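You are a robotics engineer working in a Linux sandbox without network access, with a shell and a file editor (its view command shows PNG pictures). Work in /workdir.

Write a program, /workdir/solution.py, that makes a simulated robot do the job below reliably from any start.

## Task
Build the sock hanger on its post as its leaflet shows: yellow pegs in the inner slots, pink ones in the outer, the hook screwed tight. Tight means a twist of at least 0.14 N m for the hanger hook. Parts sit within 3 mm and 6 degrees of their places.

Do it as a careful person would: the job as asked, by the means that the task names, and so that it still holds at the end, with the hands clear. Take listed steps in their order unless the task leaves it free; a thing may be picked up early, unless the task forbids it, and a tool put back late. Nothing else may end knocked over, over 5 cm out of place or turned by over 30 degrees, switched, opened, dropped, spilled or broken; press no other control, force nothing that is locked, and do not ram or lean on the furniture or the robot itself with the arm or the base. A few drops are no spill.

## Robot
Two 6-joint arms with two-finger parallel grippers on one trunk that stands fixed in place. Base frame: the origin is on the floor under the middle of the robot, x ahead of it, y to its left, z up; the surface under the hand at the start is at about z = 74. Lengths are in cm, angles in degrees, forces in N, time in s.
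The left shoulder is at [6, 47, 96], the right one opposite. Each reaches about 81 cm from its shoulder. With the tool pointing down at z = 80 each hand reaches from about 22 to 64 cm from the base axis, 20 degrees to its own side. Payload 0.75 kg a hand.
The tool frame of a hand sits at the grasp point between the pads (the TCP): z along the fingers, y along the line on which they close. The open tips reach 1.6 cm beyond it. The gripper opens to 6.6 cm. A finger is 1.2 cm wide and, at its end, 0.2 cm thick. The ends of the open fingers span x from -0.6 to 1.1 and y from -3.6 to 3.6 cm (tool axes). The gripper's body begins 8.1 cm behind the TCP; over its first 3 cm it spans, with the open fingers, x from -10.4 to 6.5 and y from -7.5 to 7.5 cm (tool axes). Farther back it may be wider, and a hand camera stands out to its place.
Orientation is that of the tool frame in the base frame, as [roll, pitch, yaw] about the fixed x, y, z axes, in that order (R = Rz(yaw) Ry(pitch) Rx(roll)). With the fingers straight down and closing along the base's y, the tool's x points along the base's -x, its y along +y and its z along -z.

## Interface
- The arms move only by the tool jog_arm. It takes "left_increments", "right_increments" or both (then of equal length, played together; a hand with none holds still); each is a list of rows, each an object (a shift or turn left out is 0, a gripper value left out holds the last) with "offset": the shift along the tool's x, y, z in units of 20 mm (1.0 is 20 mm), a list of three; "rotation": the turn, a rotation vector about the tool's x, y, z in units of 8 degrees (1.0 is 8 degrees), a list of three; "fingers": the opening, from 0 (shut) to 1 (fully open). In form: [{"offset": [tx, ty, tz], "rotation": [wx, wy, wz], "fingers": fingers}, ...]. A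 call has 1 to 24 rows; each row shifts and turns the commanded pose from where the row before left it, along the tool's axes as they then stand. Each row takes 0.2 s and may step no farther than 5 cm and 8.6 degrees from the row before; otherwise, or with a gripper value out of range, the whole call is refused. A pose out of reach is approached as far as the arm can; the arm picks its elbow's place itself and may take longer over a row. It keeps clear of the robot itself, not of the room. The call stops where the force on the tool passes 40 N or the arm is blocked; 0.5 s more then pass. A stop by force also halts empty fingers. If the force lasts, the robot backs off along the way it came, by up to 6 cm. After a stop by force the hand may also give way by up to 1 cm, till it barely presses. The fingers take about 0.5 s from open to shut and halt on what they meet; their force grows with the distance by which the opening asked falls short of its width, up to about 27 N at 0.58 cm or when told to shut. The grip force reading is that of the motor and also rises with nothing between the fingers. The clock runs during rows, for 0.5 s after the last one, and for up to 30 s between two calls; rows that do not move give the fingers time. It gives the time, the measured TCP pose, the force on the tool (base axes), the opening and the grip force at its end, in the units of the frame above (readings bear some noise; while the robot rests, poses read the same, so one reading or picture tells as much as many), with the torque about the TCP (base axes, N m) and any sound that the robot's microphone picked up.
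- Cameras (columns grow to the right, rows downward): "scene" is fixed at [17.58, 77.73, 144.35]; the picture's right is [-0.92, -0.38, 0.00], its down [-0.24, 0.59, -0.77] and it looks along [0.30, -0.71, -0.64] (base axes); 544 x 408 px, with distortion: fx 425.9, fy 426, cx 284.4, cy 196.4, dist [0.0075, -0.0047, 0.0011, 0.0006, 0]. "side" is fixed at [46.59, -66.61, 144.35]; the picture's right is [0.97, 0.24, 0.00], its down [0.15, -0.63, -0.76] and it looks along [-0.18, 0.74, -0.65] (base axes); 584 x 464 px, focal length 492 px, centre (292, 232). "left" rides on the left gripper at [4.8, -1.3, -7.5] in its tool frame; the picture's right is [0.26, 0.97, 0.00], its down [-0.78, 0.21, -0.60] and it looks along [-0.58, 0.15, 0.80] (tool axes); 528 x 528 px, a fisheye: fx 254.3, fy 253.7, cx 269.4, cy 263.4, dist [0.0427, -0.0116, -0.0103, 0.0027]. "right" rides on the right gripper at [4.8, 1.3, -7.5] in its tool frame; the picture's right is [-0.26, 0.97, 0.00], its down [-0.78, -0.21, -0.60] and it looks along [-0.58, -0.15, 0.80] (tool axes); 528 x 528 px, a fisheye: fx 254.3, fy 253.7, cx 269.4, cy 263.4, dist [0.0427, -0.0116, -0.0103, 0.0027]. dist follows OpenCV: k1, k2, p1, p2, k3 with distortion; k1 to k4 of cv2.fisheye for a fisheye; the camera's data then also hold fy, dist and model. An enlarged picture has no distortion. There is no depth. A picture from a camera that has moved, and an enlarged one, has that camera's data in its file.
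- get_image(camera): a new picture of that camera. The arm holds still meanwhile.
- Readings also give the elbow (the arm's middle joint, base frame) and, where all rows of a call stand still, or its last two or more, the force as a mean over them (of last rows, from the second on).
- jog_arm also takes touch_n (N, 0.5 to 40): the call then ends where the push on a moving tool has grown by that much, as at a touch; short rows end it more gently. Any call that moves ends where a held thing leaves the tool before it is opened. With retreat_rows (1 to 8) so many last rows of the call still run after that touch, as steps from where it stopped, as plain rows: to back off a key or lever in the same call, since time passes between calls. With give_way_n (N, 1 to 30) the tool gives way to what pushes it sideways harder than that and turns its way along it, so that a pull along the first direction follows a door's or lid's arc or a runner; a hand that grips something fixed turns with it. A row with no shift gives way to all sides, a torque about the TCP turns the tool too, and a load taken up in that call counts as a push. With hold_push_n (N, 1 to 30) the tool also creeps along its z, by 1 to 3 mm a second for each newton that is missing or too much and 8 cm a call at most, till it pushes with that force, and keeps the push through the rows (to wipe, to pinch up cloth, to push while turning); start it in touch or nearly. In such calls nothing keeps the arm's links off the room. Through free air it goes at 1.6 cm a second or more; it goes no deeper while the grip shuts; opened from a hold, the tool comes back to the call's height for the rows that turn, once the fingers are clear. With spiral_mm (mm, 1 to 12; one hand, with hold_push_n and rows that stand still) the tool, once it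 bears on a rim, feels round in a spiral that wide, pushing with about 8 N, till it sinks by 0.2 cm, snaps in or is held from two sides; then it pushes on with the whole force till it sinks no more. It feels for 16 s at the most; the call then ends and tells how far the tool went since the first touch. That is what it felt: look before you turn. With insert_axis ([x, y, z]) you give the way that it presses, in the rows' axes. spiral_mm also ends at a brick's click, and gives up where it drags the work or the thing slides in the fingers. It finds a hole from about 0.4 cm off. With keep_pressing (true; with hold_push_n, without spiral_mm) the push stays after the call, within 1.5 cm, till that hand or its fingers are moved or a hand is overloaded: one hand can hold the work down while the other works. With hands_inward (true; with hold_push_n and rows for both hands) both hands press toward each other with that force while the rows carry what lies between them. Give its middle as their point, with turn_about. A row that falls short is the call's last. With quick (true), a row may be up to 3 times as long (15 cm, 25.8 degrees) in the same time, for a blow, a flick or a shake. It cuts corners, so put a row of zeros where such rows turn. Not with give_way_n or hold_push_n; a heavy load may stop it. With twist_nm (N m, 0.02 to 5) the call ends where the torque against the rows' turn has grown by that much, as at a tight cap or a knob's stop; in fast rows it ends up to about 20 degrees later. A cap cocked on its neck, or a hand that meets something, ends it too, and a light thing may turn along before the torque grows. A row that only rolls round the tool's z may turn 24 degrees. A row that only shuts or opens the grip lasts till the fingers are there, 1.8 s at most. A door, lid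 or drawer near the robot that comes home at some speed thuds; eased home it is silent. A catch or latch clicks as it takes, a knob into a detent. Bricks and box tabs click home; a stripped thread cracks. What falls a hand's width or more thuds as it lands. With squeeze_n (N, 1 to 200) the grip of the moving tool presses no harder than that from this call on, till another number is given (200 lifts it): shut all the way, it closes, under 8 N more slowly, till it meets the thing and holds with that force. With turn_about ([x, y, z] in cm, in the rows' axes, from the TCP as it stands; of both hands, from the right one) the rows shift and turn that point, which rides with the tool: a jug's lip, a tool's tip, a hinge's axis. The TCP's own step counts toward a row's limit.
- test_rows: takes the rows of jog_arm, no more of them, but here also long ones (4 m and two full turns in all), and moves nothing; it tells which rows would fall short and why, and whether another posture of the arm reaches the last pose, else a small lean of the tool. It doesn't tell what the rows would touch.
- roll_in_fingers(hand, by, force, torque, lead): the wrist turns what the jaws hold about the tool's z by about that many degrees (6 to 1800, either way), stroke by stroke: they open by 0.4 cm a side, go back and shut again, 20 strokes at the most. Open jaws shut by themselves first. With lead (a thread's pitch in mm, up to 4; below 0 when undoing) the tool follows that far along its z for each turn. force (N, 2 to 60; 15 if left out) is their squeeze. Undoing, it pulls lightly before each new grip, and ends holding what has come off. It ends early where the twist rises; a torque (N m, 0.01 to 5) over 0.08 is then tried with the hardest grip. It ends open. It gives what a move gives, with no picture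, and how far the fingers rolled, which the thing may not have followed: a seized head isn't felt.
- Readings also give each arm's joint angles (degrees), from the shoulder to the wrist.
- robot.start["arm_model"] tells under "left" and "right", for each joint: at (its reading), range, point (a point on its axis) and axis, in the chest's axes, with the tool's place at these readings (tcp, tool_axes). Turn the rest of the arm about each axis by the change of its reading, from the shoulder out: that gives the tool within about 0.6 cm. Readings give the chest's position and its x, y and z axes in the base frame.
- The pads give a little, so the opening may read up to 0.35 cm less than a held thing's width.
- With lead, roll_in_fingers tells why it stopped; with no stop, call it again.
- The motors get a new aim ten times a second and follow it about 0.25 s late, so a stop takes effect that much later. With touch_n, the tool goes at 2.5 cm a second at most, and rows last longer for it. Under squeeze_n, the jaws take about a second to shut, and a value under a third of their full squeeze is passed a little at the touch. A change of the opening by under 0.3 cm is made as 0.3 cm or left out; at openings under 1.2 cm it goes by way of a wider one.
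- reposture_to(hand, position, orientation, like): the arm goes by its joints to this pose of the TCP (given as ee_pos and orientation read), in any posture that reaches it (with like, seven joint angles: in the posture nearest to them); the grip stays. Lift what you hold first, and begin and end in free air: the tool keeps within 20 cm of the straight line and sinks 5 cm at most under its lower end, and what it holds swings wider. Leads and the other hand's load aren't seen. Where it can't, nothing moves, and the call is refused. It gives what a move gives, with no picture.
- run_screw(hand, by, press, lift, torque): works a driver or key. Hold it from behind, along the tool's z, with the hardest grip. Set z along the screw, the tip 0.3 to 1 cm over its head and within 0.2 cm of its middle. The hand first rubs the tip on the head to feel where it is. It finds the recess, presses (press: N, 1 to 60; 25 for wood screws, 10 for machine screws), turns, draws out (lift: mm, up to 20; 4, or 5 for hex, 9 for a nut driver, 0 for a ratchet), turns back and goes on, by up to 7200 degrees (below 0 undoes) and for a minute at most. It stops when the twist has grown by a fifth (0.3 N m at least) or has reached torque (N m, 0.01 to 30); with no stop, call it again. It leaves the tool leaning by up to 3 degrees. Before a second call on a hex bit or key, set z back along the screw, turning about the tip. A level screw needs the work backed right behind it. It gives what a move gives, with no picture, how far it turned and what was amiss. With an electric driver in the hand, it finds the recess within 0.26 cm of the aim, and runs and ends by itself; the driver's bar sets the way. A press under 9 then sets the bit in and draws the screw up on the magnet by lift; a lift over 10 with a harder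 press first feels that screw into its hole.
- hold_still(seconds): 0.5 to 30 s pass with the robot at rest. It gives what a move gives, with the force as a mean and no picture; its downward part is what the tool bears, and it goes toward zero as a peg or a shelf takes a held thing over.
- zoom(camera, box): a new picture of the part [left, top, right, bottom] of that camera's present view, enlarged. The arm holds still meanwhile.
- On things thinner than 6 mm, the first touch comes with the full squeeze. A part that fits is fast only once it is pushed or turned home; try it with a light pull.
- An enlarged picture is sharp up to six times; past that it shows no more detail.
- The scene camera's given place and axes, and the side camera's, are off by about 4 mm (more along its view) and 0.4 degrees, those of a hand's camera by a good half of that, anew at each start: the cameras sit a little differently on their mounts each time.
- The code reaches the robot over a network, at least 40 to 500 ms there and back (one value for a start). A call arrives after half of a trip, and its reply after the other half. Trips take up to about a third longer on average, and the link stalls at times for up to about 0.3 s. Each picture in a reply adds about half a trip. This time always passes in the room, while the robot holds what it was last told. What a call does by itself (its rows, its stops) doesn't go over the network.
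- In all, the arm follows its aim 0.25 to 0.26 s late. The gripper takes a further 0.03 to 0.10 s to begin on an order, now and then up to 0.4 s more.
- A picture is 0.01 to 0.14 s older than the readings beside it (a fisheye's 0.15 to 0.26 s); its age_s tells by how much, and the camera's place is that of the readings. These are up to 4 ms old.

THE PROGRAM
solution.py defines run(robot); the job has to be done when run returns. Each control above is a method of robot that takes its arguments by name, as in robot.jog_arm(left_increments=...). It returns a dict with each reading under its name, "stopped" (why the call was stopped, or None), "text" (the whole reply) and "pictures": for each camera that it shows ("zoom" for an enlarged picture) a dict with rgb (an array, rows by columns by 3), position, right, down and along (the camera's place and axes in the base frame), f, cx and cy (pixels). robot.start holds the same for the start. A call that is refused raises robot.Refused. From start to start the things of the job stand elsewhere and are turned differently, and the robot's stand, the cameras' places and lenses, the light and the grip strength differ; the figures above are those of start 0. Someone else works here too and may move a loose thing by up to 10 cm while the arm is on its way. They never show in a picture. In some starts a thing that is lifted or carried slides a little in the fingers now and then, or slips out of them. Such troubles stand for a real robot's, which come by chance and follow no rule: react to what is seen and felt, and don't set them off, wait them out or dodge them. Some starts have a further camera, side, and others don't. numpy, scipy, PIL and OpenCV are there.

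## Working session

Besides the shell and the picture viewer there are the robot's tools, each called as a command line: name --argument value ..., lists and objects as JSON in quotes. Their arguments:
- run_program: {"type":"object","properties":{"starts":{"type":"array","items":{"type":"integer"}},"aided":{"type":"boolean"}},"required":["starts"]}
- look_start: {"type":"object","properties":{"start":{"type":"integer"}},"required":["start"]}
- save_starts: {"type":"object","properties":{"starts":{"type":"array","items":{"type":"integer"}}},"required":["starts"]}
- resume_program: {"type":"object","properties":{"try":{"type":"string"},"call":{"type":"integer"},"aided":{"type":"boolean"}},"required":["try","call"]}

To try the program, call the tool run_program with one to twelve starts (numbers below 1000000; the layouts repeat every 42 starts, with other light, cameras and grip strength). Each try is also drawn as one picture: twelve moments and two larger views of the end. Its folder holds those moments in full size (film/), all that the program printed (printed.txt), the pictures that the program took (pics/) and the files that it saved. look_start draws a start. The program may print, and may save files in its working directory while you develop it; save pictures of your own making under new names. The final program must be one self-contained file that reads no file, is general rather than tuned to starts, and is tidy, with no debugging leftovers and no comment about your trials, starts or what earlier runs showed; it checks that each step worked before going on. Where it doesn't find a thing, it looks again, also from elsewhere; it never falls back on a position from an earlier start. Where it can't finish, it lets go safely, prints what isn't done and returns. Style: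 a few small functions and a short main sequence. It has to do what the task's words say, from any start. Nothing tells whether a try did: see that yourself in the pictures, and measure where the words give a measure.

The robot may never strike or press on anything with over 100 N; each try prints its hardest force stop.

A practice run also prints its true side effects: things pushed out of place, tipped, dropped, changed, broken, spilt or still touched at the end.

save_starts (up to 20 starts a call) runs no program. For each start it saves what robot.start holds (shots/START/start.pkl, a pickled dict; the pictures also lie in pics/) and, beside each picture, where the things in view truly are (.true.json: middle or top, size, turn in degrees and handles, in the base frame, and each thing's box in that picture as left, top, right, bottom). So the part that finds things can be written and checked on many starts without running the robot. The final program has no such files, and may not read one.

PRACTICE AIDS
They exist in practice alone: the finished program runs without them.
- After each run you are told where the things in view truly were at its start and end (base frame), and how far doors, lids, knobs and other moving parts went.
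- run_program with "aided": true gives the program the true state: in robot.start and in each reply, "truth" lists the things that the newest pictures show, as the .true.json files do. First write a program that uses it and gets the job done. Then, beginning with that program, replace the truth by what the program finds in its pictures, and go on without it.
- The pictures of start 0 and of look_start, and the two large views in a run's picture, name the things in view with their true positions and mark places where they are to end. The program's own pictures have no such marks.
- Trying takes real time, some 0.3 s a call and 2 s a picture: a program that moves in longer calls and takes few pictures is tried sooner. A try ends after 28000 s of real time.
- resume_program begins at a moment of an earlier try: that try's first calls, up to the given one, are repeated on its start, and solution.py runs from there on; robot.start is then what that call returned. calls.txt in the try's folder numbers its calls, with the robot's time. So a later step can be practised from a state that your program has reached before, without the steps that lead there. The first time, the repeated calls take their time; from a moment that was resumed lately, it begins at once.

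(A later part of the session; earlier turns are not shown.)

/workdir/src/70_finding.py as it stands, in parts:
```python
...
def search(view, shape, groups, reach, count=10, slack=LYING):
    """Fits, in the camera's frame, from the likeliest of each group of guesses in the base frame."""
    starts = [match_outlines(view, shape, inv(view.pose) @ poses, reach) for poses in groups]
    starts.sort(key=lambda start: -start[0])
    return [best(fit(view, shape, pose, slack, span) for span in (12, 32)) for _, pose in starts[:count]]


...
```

run_program --starts '[341,342,343,344,345,346,347,348,349,350,351,352]' --aided false

```text
start 341: the program ran to its end; ended at 1265 s after 847 calls; force stops 0; side effects: none; picture: runs/054_start341/film.png
truly, at the start (base frame, cm): hanger arm middle [59.1, 40.9, 75.1], turned 55.0 degrees; hanger arm middle [42.7, 9.7, 75.5], turned -116.0 degrees; hanger arm middle [41.2, 30.3, 76.8], turned -90.0 degrees; hanger arm middle [51.0, 26.3, 76.0], turned -73.0 degrees; yellow peg middle [52.7, -20.0, 79.0], turned -90.0 degrees; yellow peg middle [52.7, -30.0, 79.0], turned -90.0 degrees; yellow peg middle [44.7, -35.0, 79.0], turned -90.0 degrees; yellow peg middle [44.7, -25.0, 79.0], turned -90.0 degrees; pink peg middle [52.7, -25.0, 79.0], turned -90.0 degrees; pink peg middle [52.7, -35.0, 79.0], turned -90.0 degrees; pink peg middle [44.7, -20.0, 79.0], turned -90.0 degrees; pink peg middle [44.7, -30.0, 79.0], turned -90.0 degrees; hanger hook middle [32.7, -23.3, 77.5], turned 46.0 degrees; hanger hub middle [45.2, 1.0, 83.4], turned -45.0 degrees; sock hanger board middle [45.7, 1.0, 77.8], turned -90.0 degrees; sock hanger leaflet middle [73.3, 2.4, 87.3], turned -91.0 degrees
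truly, at the end (base frame, cm): hanger arm middle [39.4, -4.7, 84.0], turned -135.0 degrees; hanger arm middle [50.9, -4.8, 84.0], turned -46.0 degrees; hanger arm middle [39.4, 6.9, 84.0], turned 135.0 degrees; hanger arm middle [51.0, 6.8, 84.0], turned 44.0 degrees; yellow peg middle [39.7, 6.6, 83.2], turned -43.0 degrees; yellow peg middle [50.6, -4.6, 83.2], turned -46.0 degrees; yellow peg middle [39.6, -4.5, 83.2], turned 45.0 degrees; yellow peg middle [50.7, 6.6, 83.2], turned 45.0 degrees; pink peg middle [54.6, 10.3, 83.2], turned 44.0 degrees; pink peg middle [35.8, -8.2, 83.2], turned 45.0 degrees; pink peg middle [54.4, -8.5, 83.2], turned -46.0 degrees; pink peg middle [35.9, 10.4, 83.2], turned -45.0 degrees; hanger hook middle [45.2, 1.1, 90.6], turned 162.0 degrees

start 342: the program ran to its end; ended at 1406 s after 867 calls; force stops 0; side effects: none; picture: runs/054_start342/film.png
truly, at the start (base frame, cm): hanger arm middle [57.0, 37.5, 75.8], turned 64.0 degrees; hanger arm middle [34.7, 40.6, 75.4], turned 178.0 degrees; hanger arm middle [53.6, 8.4, 75.5], turned -93.0 degrees; hanger arm middle [36.8, 30.2, 76.0], turned 5.0 degrees; yellow peg middle [52.7, -20.0, 79.0], turned -90.0 degrees; yellow peg middle [52.7, -30.0, 79.0], turned -90.0 degrees; yellow peg middle [44.7, -35.0, 79.0], turned -90.0 degrees; yellow peg middle [44.7, -25.0, 79.0], turned -90.0 degrees; pink peg middle [52.7, -25.0, 79.0], turned -90.0 degrees; pink peg middle [52.7, -35.0, 79.0], turned -90.0 degrees; pink peg middle [44.7, -20.0, 79.0], turned -90.0 degrees; pink peg middle [44.7, -30.0, 79.0], turned -90.0 degrees; hanger hook middle [31.7, -22.0, 77.5], turned 90.0 degrees; hanger hub middle [45.2, 1.0, 83.4], turned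 -45.0 degrees; sock hanger board middle [45.7, 1.0, 77.8], turned -90.0 degrees
truly, at the end (base frame, cm): hanger arm middle [39.3, 6.8, 84.0], turned 136.0 degrees; hanger arm middle [39.4, -4.7, 84.0], turned -135.0 degrees; hanger arm middle [50.9, -4.7, 84.0], turned -45.0 degrees; hanger arm middle [50.9, 6.9, 84.0], turned 45.0 degrees; yellow peg middle [39.6, 6.5, 83.2], turned -44.0 degrees; yellow peg middle [50.7, -4.4, 83.2], turned -45.0 degrees; yellow peg middle [39.7, -4.5, 83.2], turned 45.0 degrees; yellow peg middle [50.7, 6.6, 83.2], turned 46.0 degrees; pink peg middle [54.5, 10.4, 83.2], turned 46.0 degrees; pink peg middle [35.8, -8.3, 83.2], turned -135.0 degrees; pink peg middle [35.7, 10.2, 83.2], turned -43.0 degrees; pink peg middle [54.5, -8.3, 83.2], turned -46.0 degrees; hanger hook middle [45.2, 1.1, 90.6], turned -176.0 degrees

start 343: the program ran to its end; ended at 1239 s after 804 calls; force stops 0; side effects: none; picture: runs/054_start343/film.png
truly, at the start (base frame, cm): hanger arm middle [60.5, 24.4, 76.7], turned 94.0 degrees; hanger arm middle [52.8, 30.7, 76.8], turned -111.0 degrees; hanger arm middle [47.1, 16.3, 75.5], turned 134.0 degrees; hanger arm middle [39.6, 23.6, 76.4], turned -177.0 degrees; yellow peg middle [57.7, -20.0, 79.0], turned -90.0 degrees; yellow peg middle [57.7, -30.0, 79.0], turned -90.0 degrees; yellow peg middle [49.7, -35.0, 79.0], turned -90.0 degrees; yellow peg middle [49.7, -25.0, 79.0], turned -90.0 degrees; pink peg middle [57.7, -25.0, 79.0], turned -90.0 degrees; pink peg middle [57.7, -35.0, 79.0], turned -90.0 degrees; pink peg middle [49.7, -20.0, 79.0], turned -90.0 degrees; pink peg middle [49.7, -30.0, 79.0], turned -90.0 degrees; hanger hook middle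 [39.3, -23.2, 77.5], turned -2.0 degrees; hanger hub middle [50.2, 1.0, 83.4], turned -45.0 degrees; sock hanger board middle [50.7, 1.0, 77.8], turned -90.0 degrees
truly, at the end (base frame, cm): hanger arm middle [55.9, 6.8, 84.0], turned 45.0 degrees; hanger arm middle [56.0, -4.7, 84.0], turned -44.0 degrees; hanger arm middle [44.3, 6.7, 84.0], turned 136.0 degrees; hanger arm middle [44.4, -4.9, 84.0], turned -135.0 degrees; yellow peg middle [44.6, 6.4, 83.2], turned -44.0 degrees; yellow peg middle [55.7, -4.4, 83.2], turned -44.0 degrees; yellow peg middle [44.6, -4.7, 83.2], turned -134.0 degrees; yellow peg middle [55.7, 6.5, 83.2], turned 46.0 degrees; pink peg middle [40.8, -8.5, 83.2], turned -134.0 degrees; pink peg middle [59.6, -8.3, 83.2], turned -44.0 degrees; pink peg middle [40.6, 10.2, 83.2], turned -44.0 degrees; pink peg middle [59.5, 10.3, 83.2], turned 43.0 degrees; hanger hook middle [50.1, 1.0, 90.6], turned 142.0 degrees

start 344: the program ran to its end; ended at 2137 s after 1395 calls; force stops 0; side effects: none; picture: runs/054_start344/film.png
truly, at the start (base frame, cm): hanger arm middle [54.6, 35.4, 75.3], turned -118.0 degrees; hanger arm middle [55.2, 25.3, 76.0], turned -173.0 degrees; hanger arm middle [49.2, 8.3, 75.5], turned -31.0 degrees; hanger arm middle [64.6, 9.7, 75.5], turned 40.0 degrees; yellow peg middle [62.7, -25.0, 79.0], turned -90.0 degrees; yellow peg middle [62.7, -35.0, 79.0], turned -90.0 degrees; yellow peg middle [54.7, -40.0, 79.0], turned -90.0 degrees; yellow peg middle [54.7, -30.0, 79.0], turned -90.0 degrees; pink peg middle [62.7, -30.0, 79.0], turned -90.0 degrees; pink peg middle [62.7, -40.0, 79.0], turned -90.0 degrees; pink peg middle [54.7, -25.0, 79.0], turned -90.0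 degrees; pink peg middle [54.7, -35.0, 79.0], turned -90.0 degrees; hanger hook middle [39.6, -28.0, 77.5], turned -97.0 degrees; hanger hub middle [55.2, -4.0, 83.4], turned -45.0 degrees; sock hanger board middle [55.7, -4.0, 77.8], turned -90.0 degrees
truly, at the end (base frame, cm): hanger arm middle [49.4, -9.8, 84.0], turned -134.0 degrees; hanger arm middle [60.8, 1.9, 84.0], turned 45.0 degrees; hanger arm middle [60.9, -9.7, 84.0], turned -45.0 degrees; hanger arm middle [49.2, 1.8, 84.0], turned 136.0 degrees; yellow peg middle [60.5, 1.5, 83.2], turned 46.0 degrees; yellow peg middle [60.6, -9.4, 83.2], turned -45.0 degrees; yellow peg middle [49.7, -9.5, 83.2], turned 45.0 degrees; yellow peg middle [49.5, 1.5, 83.2], turned -41.0 degrees; pink peg middle [45.6, 5.3, 83.2], turned -44.0 degrees; pink peg middle [45.9, -13.4, 83.2], turned -132.0 degrees; pink peg middle [64.5, -13.3, 83.2], turned -45.0 degrees; pink peg middle [64.4, 5.5, 83.2], turned 45.0 degrees; hanger hook middle [55.1, -4.0, 90.6], turned -62.0 degrees

start 345: the program ran to its end; ended at 1406 s after 829 calls; force stops 0; side effects: none; picture: runs/054_start345/film.png
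truly, at the start (base frame, cm): hanger arm middle [67.3, 46.1, 75.0], turned -174.0 degrees; hanger arm middle [34.8, 23.8, 75.1], turned -129.0 degrees; hanger arm middle [45.9, 41.0, 76.8], turned -105.0 degrees; hanger arm middle [53.7, 25.1, 75.5], turned 45.0 degrees; yellow peg middle [57.7, -10.0, 79.0], turned -90.0 degrees; yellow peg middle [57.7, -20.0, 79.0], turned -90.0 degrees; yellow peg middle [49.7, -25.0, 79.0], turned -90.0 degrees; yellow peg middle [49.7, -15.0, 79.0], turned -90.0 degrees; pink peg middle [57.7, -15.0, 79.0], turned -90.0 degrees; pink peg middle [57.7, -25.0, 79.0], turned -90.0 degrees; pink peg middle [49.7, -10.0, 79.0], turned -90.0 degrees; pink peg middle [49.7, -20.0, 79.0], turned -90.0 degrees; hanger hook middle [42.6, -14.1, 77.5], turned 164.0 degrees; hanger hub middle [50.2, 11.0, 83.4], turned -45.0 degrees; sock hanger board middle [50.7, 11.0, 77.8], turned -90.0 degrees; new impeller middle [58.9, -67.0, 75.2], turned -90.0 degrees
truly, at the end (base frame, cm): hanger arm middle [44.5, 5.3, 84.0], turned -135.0 degrees; hanger arm middle [56.2, 16.8, 84.0], turned 45.0 degrees; hanger arm middle [44.6, 16.8, 84.0], turned 135.0 degrees; hanger arm middle [56.2, 5.2, 84.0], turned -45.0 degrees; yellow peg middle [55.9, 16.4, 83.2], turned 46.0 degrees; yellow peg middle [55.8, 5.5, 83.2], turned -45.0 degrees; yellow peg middle [44.9, 16.6, 83.2], turned -45.0 degrees; yellow peg middle [44.9, 5.5, 83.2], turned -136.0 degrees; pink peg middle [59.7, 20.3, 83.2], turned 47.0 degrees; pink peg middle [40.9, 1.8, 83.2], turned -134.0 degrees; pink peg middle [41.0, 20.4, 83.2], turned -45.0 degrees; pink peg middle [59.7, 1.6, 83.2], turned -45.0 degrees; hanger hook middle [50.4, 11.0, 90.6], turned 92.0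 degrees; hanger hub middle [50.4, 11.0, 83.4], turned -45.0 degrees

start 346: the program ran to its end; ended at 1286 s after 843 calls; force stops 0; side effects: none; picture: runs/054_start346/film.png
truly, at the start (base frame, cm): hanger arm middle [69.9, 28.2, 76.0], turned -139.0 degrees; hanger arm middle [55.4, 27.0, 76.6], turned 106.0 degrees; hanger arm middle [43.1, 40.4, 76.0], turned -163.0 degrees; hanger arm middle [48.0, 12.1, 75.5], turned -134.0 degrees; yellow peg middle [62.7, -20.0, 79.0], turned -90.0 degrees; yellow peg middle [62.7, -30.0, 79.0], turned -90.0 degrees; yellow peg middle [54.7, -35.0, 79.0], turned -90.0 degrees; yellow peg middle [54.7, -25.0, 79.0], turned -90.0 degrees; pink peg middle [62.7, -25.0, 79.0], turned -90.0 degrees; pink peg middle [62.7, -35.0, 79.0], turned -90.0 degrees; pink peg middle [54.7, -20.0, 79.0], turned -90.0 degrees; pink peg middle [54.7, -30.0, 79.0], turned -90.0 degrees; hanger hook middle [42.3, -24.0, 77.5], turned -52.0 degrees; hanger hub middle [55.2, 1.0, 83.4], turned -45.0 degrees; sock hanger board middle [55.7, 1.0, 77.8], turned -90.0 degrees
truly, at the end (base frame, cm): hanger arm middle [49.4, -4.9, 84.0], turned -135.0 degrees; hanger arm middle [49.4, 6.6, 84.0], turned 136.0 degrees; hanger arm middle [61.0, 6.7, 84.0], turned 45.0 degrees; hanger arm middle [61.0, -4.8, 84.0], turned -44.0 degrees; yellow peg middle [49.6, 6.3, 83.2], turned -44.0 degrees; yellow peg middle [60.8, -4.7, 83.2], turned -45.0 degrees; yellow peg middle [60.7, 6.4, 83.2], turned 45.0 degrees; yellow peg middle [49.7, -4.6, 83.2], turned -135.0 degrees; pink peg middle [64.5, 10.2, 83.2], turned 45.0 degrees; pink peg middle [45.8, -8.4, 83.2], turned -136.0 degrees; pink peg middle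 [64.7, -8.5, 83.2], turned -45.0 degrees; pink peg middle [45.7, 10.1, 83.2], turned -43.0 degrees; hanger hook middle [55.2, 0.9, 90.6], turned 142.0 degrees

start 347: the program ran to its end; ended at 1647 s after 920 calls; force stops 0; side effects: none; picture: runs/054_start347/film.png
truly, at the start (base frame, cm): hanger arm middle [53.5, 23.0, 75.5], turned 179.0 degrees; hanger arm middle [61.3, 36.0, 76.4], turned 175.0 degrees; hanger arm middle [36.7, 24.5, 75.1], turned -168.0 degrees; hanger arm middle [41.5, 32.4, 76.8], turned -160.0 degrees; yellow peg middle [57.7, -15.0, 79.0], turned -90.0 degrees; yellow peg middle [57.7, -25.0, 79.0], turned -90.0 degrees; yellow peg middle [49.7, -30.0, 79.0], turned -90.0 degrees; yellow peg middle [49.7, -20.0, 79.0], turned -90.0 degrees; pink peg middle [57.7, -20.0, 79.0], turned -90.0 degrees; pink peg middle [57.7, -30.0, 79.0], turned -90.0 degrees; pink peg middle [49.7, -15.0, 79.0], turned -90.0 degrees; pink peg middle [49.7, -25.0, 79.0], turned -90.0 degrees; hanger hook middle [42.1, -22.6, 77.5], turned -15.0 degrees; hanger hub middle [50.2, 6.0, 83.4], turned -45.0 degrees; sock hanger board middle [50.7, 6.0, 77.8], turned -90.0 degrees
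truly, at the end (base frame, cm): hanger arm middle [44.4, 11.7, 84.0], turned 135.0 degrees; hanger arm middle [44.4, 0.2, 84.0], turned -135.0 degrees; hanger arm middle [56.0, 0.2, 84.0], turned -45.0 degrees; hanger arm middle [56.0, 11.7, 84.0], turned 45.0 degrees; yellow peg middle [55.8, 11.4, 83.2], turned 45.0 degrees; yellow peg middle [55.6, 0.4, 83.2], turned -45.0 degrees; yellow peg middle [44.7, 11.4, 83.2], turned -45.0 degrees; yellow peg middle [44.7, 0.5, 83.2], turned -135.0 degrees; pink peg middle [59.6, 15.2, 83.2], turned 44.0 degrees; pink peg middle [40.8, -3.4, 83.2], turned 44.0 degrees; pink peg middle [59.5, -3.5, 83.2], turned -45.0 degrees; pink peg middle [40.8, 15.3, 83.2], turned -45.0 degrees; hanger hook middle [50.2, 6.0, 90.6], turned 143.0 degrees

start 348: the program ran to its end; ended at 1570 s after 949 calls; force stops 0; side effects: none; picture: runs/054_start348/film.png
truly, at the start (base frame, cm): hanger arm middle [67.0, 30.4, 75.1], turned -5.0 degrees; hanger arm middle [41.0, 21.3, 76.0], turned -83.0 degrees; hanger arm middle [56.6, 20.5, 76.0], turned -107.0 degrees; hanger arm middle [41.4, -3.8, 75.5], turned -109.0 degrees; yellow peg middle [57.7, -25.0, 79.0], turned -90.0 degrees; yellow peg middle [57.7, -35.0, 79.0], turned -90.0 degrees; yellow peg middle [49.7, -40.0, 79.0], turned -90.0 degrees; yellow peg middle [49.7, -30.0, 79.0], turned -90.0 degrees; pink peg middle [57.7, -30.0, 79.0], turned -90.0 degrees; pink peg middle [57.7, -40.0, 79.0], turned -90.0 degrees; pink peg middle [49.7, -25.0, 79.0], turned -90.0 degrees; pink peg middle [49.7, -35.0, 79.0], turned -90.0 degrees; hanger hook middle [44.8, -33.5, 77.5], turned -36.0 degrees; hanger hub middle [50.2, -4.0, 83.4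], turned -45.0 degrees; sock hanger board middle [50.7, -4.0, 77.8], turned -90.0 degrees
truly, at the end (base frame, cm): hanger arm middle [44.3, 1.6, 84.0], turned 136.0 degrees; hanger arm middle [44.3, -9.9, 84.0], turned -135.0 degrees; hanger arm middle [55.9, 1.7, 84.0], turned 45.0 degrees; hanger arm middle [55.9, -9.9, 84.0], turned -45.0 degrees; yellow peg middle [55.6, 1.4, 83.2], turned -135.0 degrees; yellow peg middle [55.6, -9.6, 83.2], turned -45.0 degrees; yellow peg middle [44.5, 1.3, 83.2], turned -45.0 degrees; yellow peg middle [44.6, -9.6, 83.2], turned 46.0 degrees; pink peg middle [59.4, 5.2, 83.2], turned 45.0 degrees; pink peg middle [59.5, -13.4, 83.2], turned -45.0 degrees; pink peg middle [40.8, -13.6, 83.2], turned -135.0 degrees; pink peg middle [40.7, 5.1, 83.2], turned -44.0 degrees; hanger hook middle [50.1, -4.1, 90.6], turned -37.0 degrees

start 349: the program ran to its end; ended at 1644 s after 1014 calls; force stops 0; side effects: none; picture: runs/054_start349/film.png
truly, at the start (base frame, cm): hanger arm middle [49.4, 4.4, 75.5], turned 16.0 degrees; hanger arm middle [29.8, 2.7, 76.0], turned -138.0 degrees; hanger arm middle [41.2, 20.3, 76.8], turned -90.0 degrees; hanger arm middle [55.5, 29.5, 75.0], turned -60.0 degrees; yellow peg middle [52.7, -30.0, 79.0], turned -90.0 degrees; yellow peg middle [52.7, -40.0, 79.0], turned -90.0 degrees; yellow peg middle [44.7, -45.0, 79.0], turned -90.0 degrees; yellow peg middle [44.7, -35.0, 79.0], turned -90.0 degrees; pink peg middle [52.7, -35.0, 79.0], turned -90.0 degrees; pink peg middle [52.7, -45.0, 79.0], turned -90.0 degrees; pink peg middle [44.7, -30.0, 79.0], turned -90.0 degrees; pink peg middle [44.7, -40.0, 79.0], turned -90.0 degrees; hanger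 hook middle [30.9, -33.2, 77.5], turned -177.0 degrees; hanger hub middle [45.2, -9.0, 83.4], turned -45.0 degrees; sock hanger board middle [45.7, -9.0, 77.8], turned -90.0 degrees
truly, at the end (base frame, cm): hanger arm middle [50.9, -14.8, 84.0], turned -46.0 degrees; hanger arm middle [51.1, -3.2, 84.0], turned 45.0 degrees; hanger arm middle [39.4, -14.7, 84.0], turned -135.0 degrees; hanger arm middle [39.4, -3.2, 84.0], turned 135.0 degrees; yellow peg middle [50.8, -3.5, 83.2], turned -135.0 degrees; yellow peg middle [50.6, -14.6, 83.2], turned -46.0 degrees; yellow peg middle [39.7, -14.4, 83.2], turned -135.0 degrees; yellow peg middle [39.7, -3.5, 83.2], turned -45.0 degrees; pink peg middle [54.6, 0.4, 83.2], turned -135.0 degrees; pink peg middle [54.4, -18.5, 83.2], turned -46.0 degrees; pink peg middle [35.8, 0.4, 83.2], turned -45.0 degrees; pink peg middle [35.9, -18.1, 83.2], turned -135.0 degrees; hanger hook middle [45.2, -8.9, 90.6], turned -38.0 degrees; hanger hub middle [45.2, -8.9, 83.4], turned -45.0 degrees

start 350: the program ran to its end; ended at 1598 s after 847 calls; force stops 0; side effects: none; picture: runs/054_start350/film.png
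truly, at the start (base frame, cm): hanger arm middle [56.4, 20.4, 75.5], turned -71.0 degrees; hanger arm middle [52.0, 39.8, 75.5], turned -1.0 degrees; hanger arm middle [59.8, 52.2, 75.1], turned 83.0 degrees; hanger arm middle [37.9, 32.9, 76.0], turned 35.0 degrees; yellow peg middle [57.7, -10.0, 79.0], turned -90.0 degrees; yellow peg middle [57.7, -20.0, 79.0], turned -90.0 degrees; yellow peg middle [49.7, -25.0, 79.0], turned -90.0 degrees; yellow peg middle [49.7, -15.0, 79.0], turned -90.0 degrees; pink peg middle [57.7, -15.0, 79.0], turned -90.0 degrees; pink peg middle [57.7, -25.0, 79.0], turned -90.0 degrees; pink peg middle [49.7, -10.0, 79.0], turned -90.0 degrees; pink peg middle [49.7, -20.0, 79.0], turned -90.0 degrees; hanger hook middle [43.3, -17.5, 77.5], turned -21.0 degrees; hanger hub middle [50.2, 11.0, 83.4], turned -45.0 degrees; sock hanger board middle [50.7, 11.0, 77.8], turned -90.0 degrees
truly, at the end (base frame, cm): hanger arm middle [55.9, 5.1, 84.0], turned -45.0 degrees; hanger arm middle [55.9, 16.7, 84.0], turned 45.0 degrees; hanger arm middle [44.4, 5.0, 84.0], turned -134.0 degrees; hanger arm middle [44.3, 16.6, 84.0], turned 136.0 degrees; yellow peg middle [55.7, 16.3, 83.2], turned 46.0 degrees; yellow peg middle [55.6, 5.3, 83.2], turned -43.0 degrees; yellow peg middle [44.6, 16.3, 83.2], turned -42.0 degrees; yellow peg middle [44.6, 5.2, 83.2], turned -134.0 degrees; pink peg middle [59.4, 20.2, 83.2], turned 45.0 degrees; pink peg middle [40.9, 1.4, 83.2], turned -138.0 degrees; pink peg middle [59.4, 1.4, 83.2], turned -46.0 degrees; pink peg middle [40.6, 20.1, 83.2], turned -45.0 degrees; hanger hook middle [50.1, 10.9, 90.6], turned -159.0 degrees; hanger hub middle [50.1, 10.9, 83.4], turned -45.0 degrees

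start 351: the program ran to its end; ended at 1371 s after 914 calls; force stops 0; side effects: none; picture: runs/054_start351/film.png
truly, at the start (base frame, cm): hanger arm middle [36.7, 15.9, 75.5], turned -178.0 degrees; hanger arm middle [44.8, 7.4, 75.5], turned -10.0 degrees; hanger arm middle [52.7, 18.6, 76.0], turned 86.0 degrees; hanger arm middle [32.0, -5.7, 75.5], turned -118.0 degrees; yellow peg middle [47.7, -25.0, 79.0], turned -90.0 degrees; yellow peg middle [47.7, -35.0, 79.0], turned -90.0 degrees; yellow peg middle [39.7, -40.0, 79.0], turned -90.0 degrees; yellow peg middle [39.7, -30.0, 79.0], turned -90.0 degrees; pink peg middle [47.7, -30.0, 79.0], turned -90.0 degrees; pink peg middle [47.7, -40.0, 79.0], turned -90.0 degrees; pink peg middle [39.7, -25.0, 79.0], turned -90.0 degrees; pink peg middle [39.7, -35.0, 79.0], turned -90.0 degrees; hanger hook middle [32.8, -26.8, 77.5], turned 37.0 degrees; hanger hub middle [40.2, -4.0, 83.4], turned -45.0 degrees; sock hanger board middle [40.7, -4.0, 77.8], turned -90.0 degrees
truly, at the end (base frame, cm): hanger arm middle [34.4, 1.8, 84.0], turned 135.0 degrees; hanger arm middle [45.9, 1.8, 84.0], turned 45.0 degrees; hanger arm middle [34.4, -9.8, 84.0], turned -135.0 degrees; hanger arm middle [45.9, -9.9, 84.0], turned -46.0 degrees; yellow peg middle [34.7, 1.4, 83.2], turned -44.0 degrees; yellow peg middle [45.6, -9.6, 83.2], turned -44.0 degrees; yellow peg middle [34.7, -9.5, 83.2], turned -135.0 degrees; yellow peg middle [45.6, 1.5, 83.2], turned 45.0 degrees; pink peg middle [30.9, -13.4, 83.2], turned 45.0 degrees; pink peg middle [49.4, -13.5, 83.2], turned -45.0 degrees; pink peg middle [49.5, 5.4, 83.2], turned 46.0 degrees; pink peg middle [30.8, 5.3,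 83.2], turned -45.0 degrees; hanger hook middle [40.2, -4.0, 90.6], turned 81.0 degrees

start 352: the program ran to its end; ended at 1742 s after 968 calls; force stops 0; side effects: none; picture: runs/054_start352/film.png
truly, at the start (base frame, cm): hanger arm middle [49.5, 32.2, 76.8], turned -42.0 degrees; hanger arm middle [35.1, 29.2, 76.8], turned -87.0 degrees; hanger arm middle [34.3, 8.5, 75.5], turned -109.0 degrees; hanger arm middle [46.6, 14.0, 75.5], turned -122.0 degrees; yellow peg middle [52.7, -20.0, 79.0], turned -90.0 degrees; yellow peg middle [52.7, -30.0, 79.0], turned -90.0 degrees; yellow peg middle [44.7, -35.0, 79.0], turned -90.0 degrees; yellow peg middle [44.7, -25.0, 79.0], turned -90.0 degrees; pink peg middle [52.7, -25.0, 79.0], turned -90.0 degrees; pink peg middle [52.7, -35.0, 79.0], turned -90.0 degrees; pink peg middle [44.7, -20.0, 79.0], turned -90.0 degrees; pink peg middle [44.7, -30.0, 79.0], turned -90.0 degrees; hanger hook middle [31.9, -18.8, 76.0], turned 102.0 degrees; hanger hub middle [45.2, 1.0, 83.4], turned -45.0 degrees; sock hanger board middle [45.7, 1.0, 77.8], turned -90.0 degrees
truly, at the end (base frame, cm): hanger arm middle [39.4, -4.8, 84.0], turned -135.0 degrees; hanger arm middle [51.0, 6.8, 84.0], turned 45.0 degrees; hanger arm middle [39.3, 6.7, 84.0], turned 136.0 degrees; hanger arm middle [51.0, -4.7, 84.0], turned -45.0 degrees; yellow peg middle [39.6, 6.5, 83.2], turned -45.0 degrees; yellow peg middle [50.7, -4.6, 83.2], turned -45.0 degrees; yellow peg middle [39.7, -4.5, 83.2], turned 45.0 degrees; yellow peg middle [50.7, 6.5, 83.2], turned 45.0 degrees; pink peg middle [35.9, -8.3, 83.2], turned -135.0 degrees; pink peg middle [54.6, -8.3, 83.2], turned -44.0 degrees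; pink peg middle [35.7, 10.3, 83.2], turned -44.0 degrees; pink peg middle [54.4, 10.3, 83.2], turned 45.0 degrees; hanger hook middle [45.2, 1.0, 90.6], turned 160.0 degrees
```

```bash
cd /workdir && cmp solution.py old/final_054.py && echo same; cat runs/054*/printed.txt | wc -c; cat dev/endcheck.py | head -40; ls runs/054_start344 runs/054_start344/film; for r in runs/054*; do echo $r holds: $(grep hold_still $r/calls.txt | awk '{printf "%d(%ds) ",$1,$2}') wide: $(grep -c get_image $r/calls.txt); done
```

```text
same
0
import pickle,sys,glob,numpy as np,re
for r in sys.argv[1:]:
  for f in sorted(glob.glob(r+'/views.pkl')):
    D=pickle.load(open(f,'rb')); T=D[-1]['truth'] or []
    hub=[t for t in T if 'hub' in t['name']]
    if not hub: continue
    hub=hub[0]; c=np.array(hub['centre']); out=[]
    for name,R in(('hanger arm',8.15),('pink peg',13.2)):
        o=[]
        for t in T:
            if t['name']==name and t['centre'][2]>82.8:
                d=np.array(t['centre'])-c; a=(np.degrees(np.arctan2(d[1],d[0]))-hub['yaw']+45)%90-45
                o.append('%.2f(%+.0f)'%(np.radians(a)*R,(t['yaw']-hub['yaw']+45)%90-45))
        out.append(' '.join(o))
    print(f.split('/')[1],hub['yaw'],hub['tilt'],' | '.join(out))
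runs/054_start344:
calls.txt
film
film.png
pics
printed.txt
solution.py

runs/054_start344/film:
00_0s.png
01_51s.png
02_123s.png
03_198s.png
04_312s.png
05_484s.png
06_751s.png
07_925s.png
08_1139s.png
09_1401s.png
10_1815s.png
11_2137s.png
runs/054_start341 holds: wide: 17
runs/054_start342 holds: wide: 17
runs/054_start343 holds: wide: 17
runs/054_start344 holds: 430(717s) 745(1233s) wide: 18
runs/054_start345 holds: wide: 17
runs/054_start346 holds: wide: 17
runs/054_start347 holds: wide: 18
runs/054_start348 holds: wide: 6
runs/054_start349 holds: 159(299s) 280(473s) wide: 16
runs/054_start350 holds: wide: 17
runs/054_start351 holds: 295(457s) 568(907s) 605(967s) wide: 16
runs/054_start352 holds: wide: 17
```

View /workdir/runs/054_start344/film.png

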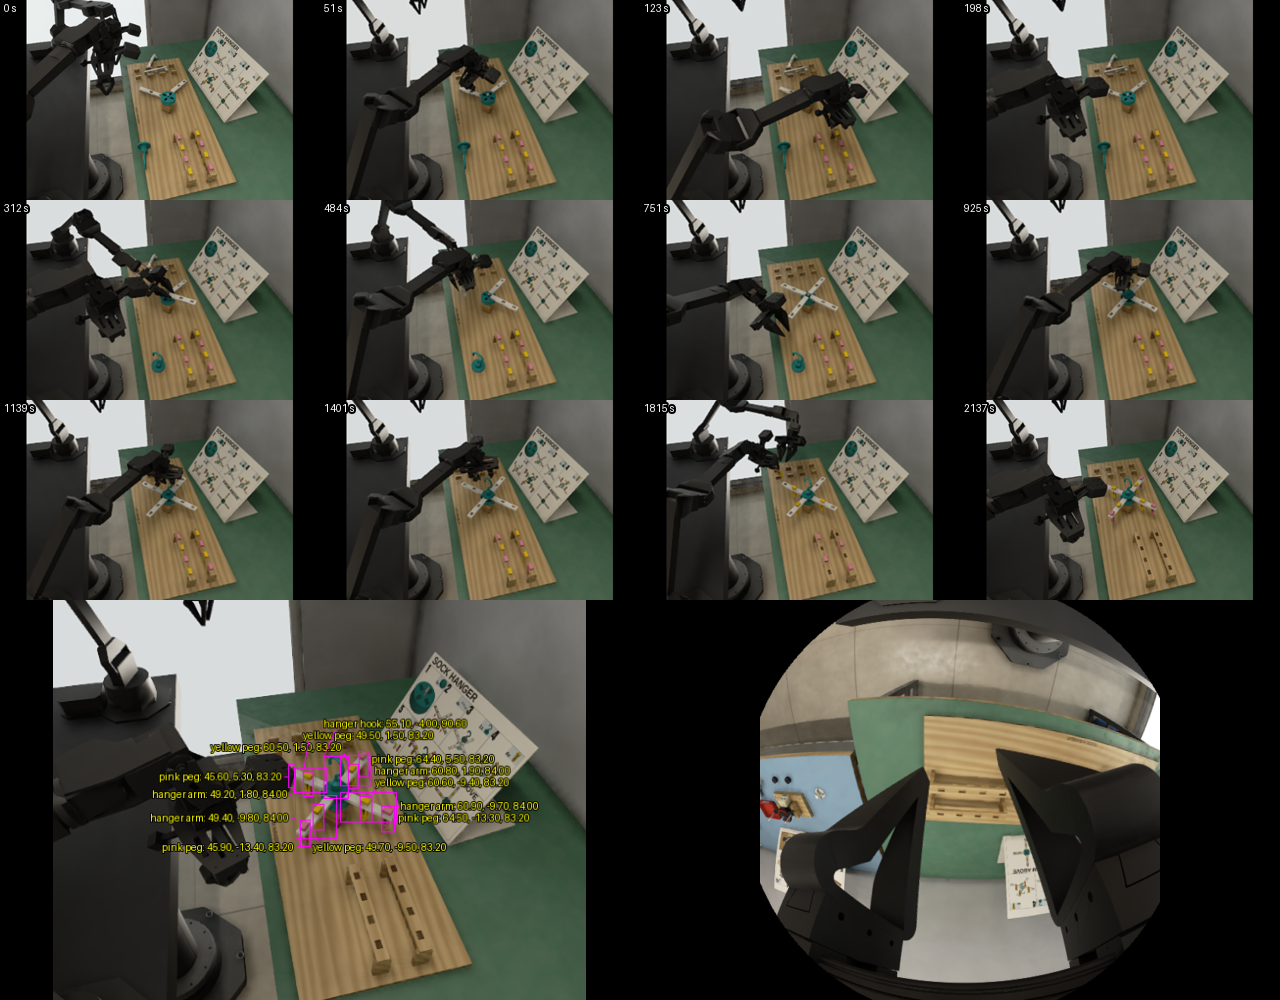

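```bash
cd /workdir && for r in runs/050* runs/053*; do echo -n "$(grep -c get_image $r/calls.txt) "; done; echo; grep get_image runs/054_start343/calls.txt | awk '{printf "%d ",$2}'; echo; grep get_image runs/050_start333/calls.txt | awk '{printf "%d ",$2}'; echo; awk '$2>800 && $2<1560 && $3=="s" && $4!="jog_arm" {printf "%d:%d%s ",$1,$2,substr($4,1,1)}' runs/054_start344/calls.txt; echo; ls runs/054_start344/pics | grep png | awk -F_ '$1>480 && $1<1000' | tr '\n' ' '
```

```text
18 17 18 16 17 6 17 8 18 256 17 9 24 23 64 23 45 13 
7 83 114 139 146 150 159 162 165 169 174 177 182 185 189 196 244 
9 82 106 138 151 156 160 165 169 173 177 182 189 195 200 209 267 
500:801z 511:826z 524:854z 537:882z 547:906z 557:930z 570:959z 590:994z 609:1023z 628:1051z 644:1076z 660:1101z 676:1126z 693:1152z 711:1179z 728:1206z 745:1233h 748:1235z 766:1263z 785:1291z 801:1316z 819:1344z 838:1373z 856:1401z 875:1429z 893:1456z 910:1482z 927:1509z 943:1534z 
483_zoom.png 484_zoom.png 487_zoom.png 488_zoom.png 491_zoom.png 492_zoom.png 494_zoom.png 495_zoom.png 497_zoom.png 498_zoom.png 500_zoom.png 501_zoom.png 505_zoom.png 506_zoom.png 511_zoom.png 515_zoom.png 519_zoom.png 525_zoom.png 526_zoom.png 529_zoom.png 530_zoom.png 533_zoom.png 534_zoom.png 537_zoom.png 538_zoom.png 541_zoom.png 542_zoom.png 546_zoom.png 547_zoom.png 551_zoom.png 562_zoom.png 576_zoom.png 590_zoom.png 600_zoom.png 611_zoom.png 624_zoom.png 645_zoom.png 664_zoom.png 684_zoom.png 700_zoom.png 717_zoom.png 733_zoom.png 751_zoom.png 769_zoom.png 787_zoom.png 807_zoom.png 826_zoom.png 845_zoom.png 861_zoom.png 880_zoom.png 899_zoom.png 918_zoom.png 937_zoom.png 955_zoom.png 973_zoom.png 990_zoom.png 
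```

```bash
cd /workdir && python - <<'EOF'
import cv2,numpy as np,glob,re
calls=[l.split() for l in open('runs/054_start344/calls.txt')]
z=[(int(c[0]),float(c[1])) for c in calls if c[3] in('zoom','get_image')]
fs=sorted([f for f in glob.glob('runs/054_start344/pics/*.png') if not re.search(r'/000_',f)],key=lambda f:int(re.search(r'/(\d+)_\w+\.png',f)[1]))
print(len(z),len(fs))
ims=[]
for (n,t),f in zip(z,fs):
    if 775<t<1560:
        im=cv2.resize(cv2.imread(f),(240,240)); cv2.putText(im,'%d t%d'%(n,t),(3,14),0,0.5,(0,255,255),1); ims.append(im)
ims=ims[-32:]
while len(ims)%8: ims.append(0*ims[0])
cv2.imwrite('a.png',np.vstack([np.hstack(ims[k:k+8]) for k in range(0,len(ims),8)]))
EOF
awk '$1>=557 && $1<=612 {printf "%d:%.1f%s ",$1,$2,substr($4,1,1)}' runs/054_start344/calls.txt; echo;  awk '$1>=910 && $1<=975 {printf "%d:%.1f%s ",$1,$2,substr($4,1,1)}' runs/054_start344/calls.txt
```

```text
386 386
557:930.7z 558:937.6j 559:938.5j 560:939.7j 561:941.0j 562:942.3j 563:944.5j 564:945.3j 565:952.3j 566:954.4j 567:956.4j 568:957.4j 569:959.7j 570:959.8z 571:966.6j 572:967.5j 573:968.7j 574:969.9j 575:971.1j 576:973.3j 577:974.3j 578:979.5j 579:980.7j 580:981.9j 581:983.2j 582:984.4j 583:985.6j 584:986.8j 585:988.1j 586:989.3j 587:991.3j 588:992.1j 589:994.4j 590:994.5z 591:998.3j 592:999.5j 593:1000.7j 594:1002.0j 595:1004.2j 596:1005.0j 597:1007.5j 598:1008.7j 599:1009.9j 600:1011.2j 601:1012.4j 602:1014.1j 603:1015.3j 604:1016.6j 605:1017.8j 606:1019.8j 607:1020.8j 608:1023.1j 609:1023.2z 610:1026.6j 611:1027.8j 612:1029.0j 
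910:1482.9z 911:1486.5j 912:1487.7j 913:1489.9j 914:1490.9j 915:1493.5j 916:1494.7j 917:1495.9j 918:1497.7j 919:1498.9j 920:1500.1j 921:1501.3j 922:1502.5j 923:1504.3j 924:1506.3j 925:1507.3j 926:1509.5j 927:1509.6z 928:1513.3j 929:1515.5j 930:1516.5j 931:1519.1j 932:1520.3j 933:1521.5j 934:1522.7j 935:1524.0j 936:1525.2j 937:1526.4j 938:1527.6j 939:1528.9j 940:1530.9j 941:1531.9j 942:1534.1j 943:1534.3z 944:1537.9j 945:1539.1j 946:1540.3j 947:1541.6j 948:1543.8j 949:1545.0j 950:1547.4j 951:1548.6j 952:1550.0j 953:1551.8j 954:1553.0j 955:1554.2j 956:1555.5j 957:1556.7j 958:1557.9j 959:1559.9j 960:1560.9j 961:1563.2j 962:1563.3z 963:1566.9j 964:1569.2j 965:1570.3j 966:1572.8j 967:1574.0j 968:1575.2j 969:1577.0j 970:1578.2j 971:1579.4j 972:1580.6j 973:1581.8j 974:1583.1j 975:1585.1j 
```

View /workdir/a.png

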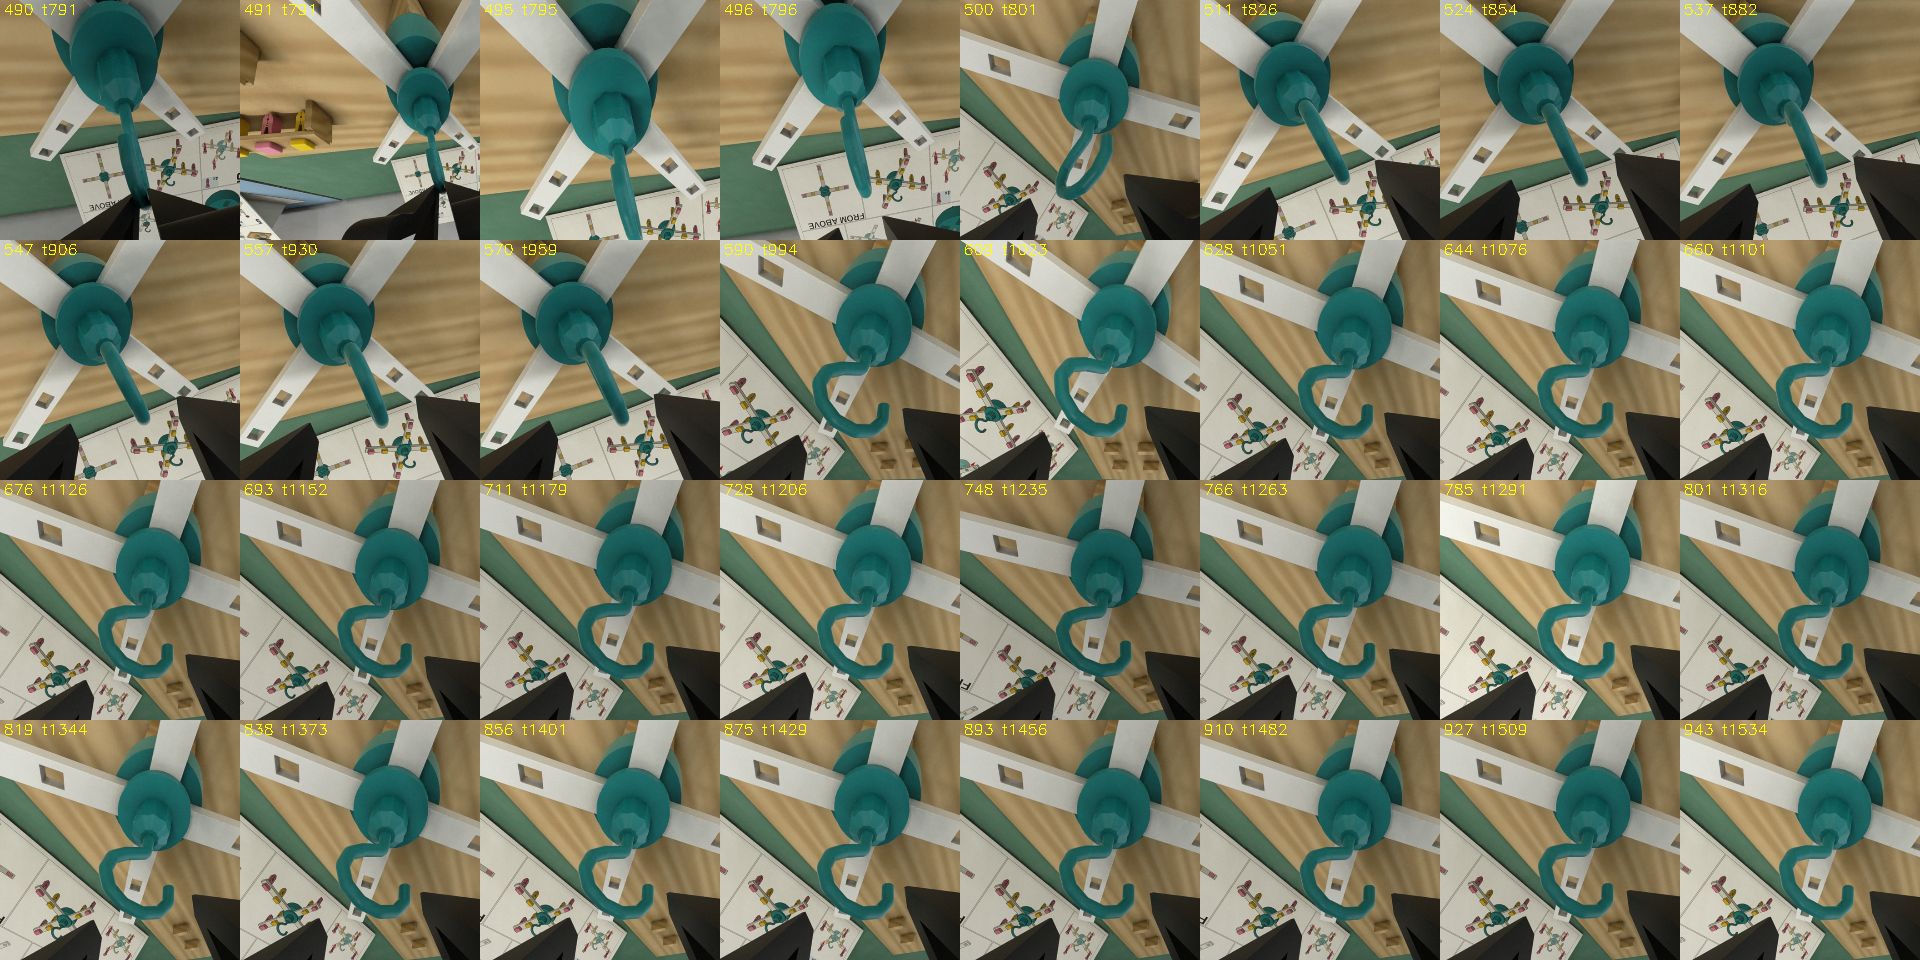

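```bash
cd /workdir && cat > solution.py <<'EOF'
import numpy as np
from scipy.spatial.transform import Rotation
def show(r, tag):
    z = Rotation.from_euler('xyz', r['left_orientation'], degrees=True).as_matrix()[:, 2]
    print(tag, 'q', r['left_joint angles'], 'tw %.2f' % -(z @ r['left_moment']), 'Mz %.2f' % r['left_moment'][2], 'F', r['left_ft_force'], 'w', r['left_grip_width'], 'p', r['left_ee_pos'])
def truth(robot):
    r = robot.get_image(camera='left')
    print('   ', [(t['name'], t['centre'], t['yaw']) for t in r['truth'] if 'hook' in t['name'] or 'hub' in t['name']])
def run(robot):
    show(robot.start, 'start'); truth(robot)
    show(robot.jog_arm(left_increments=[{'rotation': [0, 0, -1]}] * 3 + [{}] * 2), 'back')
    for k in range(16):
        r = robot.jog_arm(left_increments=[{'rotation': [0, 0, 3 / 8]}, {}, {}]); show(r, k)
        if k in (7, 11, 15): truth(robot)
EOF
```

```text
(no output)
```

resume_program --try "054_start344" --call 597 --aided true

```text
start 344: the program ran to its end; ended at 1029 s after 21 calls; force stops 0; side effects: hanger hook is still touched; picture: runs/055_start344/film.png
truly, at the start (base frame, cm): hanger arm middle [54.6, 35.4, 75.3], turned -118.0 degrees; hanger arm middle [55.2, 25.3, 76.0], turned -173.0 degrees; hanger arm middle [49.2, 8.3, 75.5], turned -31.0 degrees; hanger arm middle [64.6, 9.7, 75.5], turned 40.0 degrees; yellow peg middle [62.7, -25.0, 79.0], turned -90.0 degrees; yellow peg middle [62.7, -35.0, 79.0], turned -90.0 degrees; yellow peg middle [54.7, -40.0, 79.0], turned -90.0 degrees; yellow peg middle [54.7, -30.0, 79.0], turned -90.0 degrees; pink peg middle [62.7, -30.0, 79.0], turned -90.0 degrees; pink peg middle [62.7, -40.0, 79.0], turned -90.0 degrees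; pink peg middle [54.7, -25.0, 79.0], turned -90.0 degrees; pink peg middle [54.7, -35.0, 79.0], turned -90.0 degrees; hanger hook middle [39.6, -28.0, 77.5], turned -97.0 degrees; hanger hub middle [55.2, -4.0, 83.4], turned -45.0 degrees; sock hanger board middle [55.7, -4.0, 77.8], turned -90.0 degrees
truly, at the end (base frame, cm): hanger arm middle [49.2, -9.5, 84.0], turned -137.0 degrees; hanger arm middle [61.2, 1.6, 84.0], turned 43.0 degrees; hanger arm middle [60.7, -10.0, 84.0], turned -48.0 degrees; hanger arm middle [49.7, 2.1, 84.0], turned 133.0 degrees; yellow peg middle [62.7, -25.0, 79.0], turned -90.0 degrees; yellow peg middle [62.7, -35.0, 79.0], turned -90.0 degrees; yellow peg middle [54.7, -40.0, 79.0], turned -90.0 degrees; yellow peg middle [54.7, -30.0, 79.0], turned -90.0 degrees; pink peg middle [62.7, -30.0, 79.0], turned -90.0 degrees; pink peg middle [62.7, -40.0, 79.0], turned -90.0 degrees; pink peg middle [54.7, -25.0, 79.0], turned -90.0 degrees; pink peg middle [54.7, -35.0, 79.0], turned -90.0 degrees; hanger hook middle [55.2, -4.0, 90.6], turned -57.0 degrees; hanger hub middle [55.2, -4.0, 83.4], turned -47.0 degrees; sock hanger board middle [55.7, -4.0, 77.8], turned -90.0 degrees; sock hanger leaflet middle [86.5, 4.5, 87.3], turned -83.0 degrees
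start q [19.0, -18.8, 0.0, 100.5, 1.3, 95.2, 1.3] tw 0.02 Mz 0.02 F [0.2, 0.2, 0.4] w 3.81 p [31.16, 37.91, 110.73]
    [('hanger hook', [55.2, -4.0, 90.6], -57.0), ('hanger hub', [55.2, -4.0, 83.4], -47.0)]
back q [18.9, -18.8, 0.0, 100.4, 1.3, 95.2, 25.0] tw 0.01 Mz 0.01 F [-1.3, -0.1, 0.0] w 3.81 p [31.16, 37.92, 110.74]
0 q [18.9, -18.8, 0.0, 100.4, 1.3, 95.2, 22.5] tw 0.04 Mz 0.04 F [0.4, 0.2, 0.4] w 3.81 p [31.16, 37.92, 110.74]
1 q [18.9, -18.8, 0.0, 100.4, 1.3, 95.2, 19.5] tw 0.00 Mz 0.00 F [-0.6, -0.6, 0.7] w 3.81 p [31.17, 37.92, 110.74]
2 q [18.9, -18.8, 0.0, 100.4, 1.3, 95.2, 16.6] tw -0.01 Mz -0.01 F [-0.2, -0.6, -0.1] w 3.81 p [31.17, 37.92, 110.74]
3 q [18.9, -18.8, 0.0, 100.4, 1.3, 95.2, 13.5] tw -0.03 Mz -0.03 F [-0.4, 0.4, 0.2] w 3.81 p [31.17, 37.92, 110.74]
4 q [18.9, -18.8, 0.0, 100.5, 1.3, 95.2, 10.5] tw 0.01 Mz 0.01 F [0.3, -0.1, 0.8] w 3.81 p [31.17, 37.92, 110.73]
5 q [18.9, -18.8, 0.0, 100.5, 1.3, 95.2, 7.4] tw 0.03 Mz 0.03 F [1.2, 0.1, 0.9] w 3.81 p [31.17, 37.92, 110.73]
6 q [18.9, -18.8, 0.0, 100.5, 1.3, 95.2, 4.3] tw 0.01 Mz 0.01 F [1.4, -0.6, 1.4] w 3.81 p [31.16, 37.92, 110.72]
7 q [18.9, -18.8, 0.0, 100.5, 1.3, 95.2, 1.3] tw 0.01 Mz 0.01 F [1.1, -0.6, 1.4] w 3.81 p [31.16, 37.92, 110.72]
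    [('hanger hook', [55.2, -4.0, 90.6], -57.0), ('hanger hub', [55.2, -4.0, 83.4], -47.0)]
8 q [18.9, -18.8, 0.0, 100.5, 1.3, 95.1, -1.7] tw 0.02 Mz 0.02 F [1.0, -0.3, 0.6] w 3.81 p [31.16, 37.92, 110.71]
9 q [18.9, -18.8, 0.0, 100.5, 1.3, 95.1, -4.7] tw 0.02 Mz 0.02 F [1.3, 0.0, 0.7] w 3.81 p [31.15, 37.92, 110.71]
10 q [18.9, -18.8, 0.0, 100.6, 1.3, 95.1, -7.6] tw 0.04 Mz 0.04 F [0.1, -0.4, -0.7] w 3.81 p [31.15, 37.92, 110.7]
11 q [18.9, -18.9, 0.0, 100.6, 1.3, 95.1, -10.8] tw -0.02 Mz -0.02 F [1.0, -0.2, 0.5] w 3.81 p [31.15, 37.92, 110.7]
    [('hanger hook', [55.2, -4.0, 90.6], -57.0), ('hanger hub', [55.2, -4.0, 83.4], -47.0)]
12 q [18.9, -18.9, 0.0, 100.6, 1.3, 95.1, -13.5] tw 0.01 Mz 0.01 F [0.4, -0.2, 1.3] w 3.81 p [31.15, 37.92, 110.69]
13 q [18.9, -18.9, 0.0, 100.6, 1.3, 95.1, -16.4] tw 0.05 Mz 0.05 F [1.3, -0.4, 2.4] w 3.81 p [31.14, 37.92, 110.69]
14 q [18.9, -18.9, 0.0, 100.6, 1.3, 95.1, -19.5] tw -0.01 Mz -0.01 F [-0.5, -0.6, 0.0] w 3.81 p [31.14, 37.92, 110.69]
15 q [18.9, -18.9, 0.0, 100.6, 1.3, 95.1, -22.7] tw 0.03 Mz 0.03 F [0.8, -0.5, -0.7] w 3.81 p [31.15, 37.92, 110.69]
    [('hanger hook', [55.2, -4.0, 90.6], -57.0), ('hanger hub', [55.2, -4.0, 83.4], -47.0)]
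```

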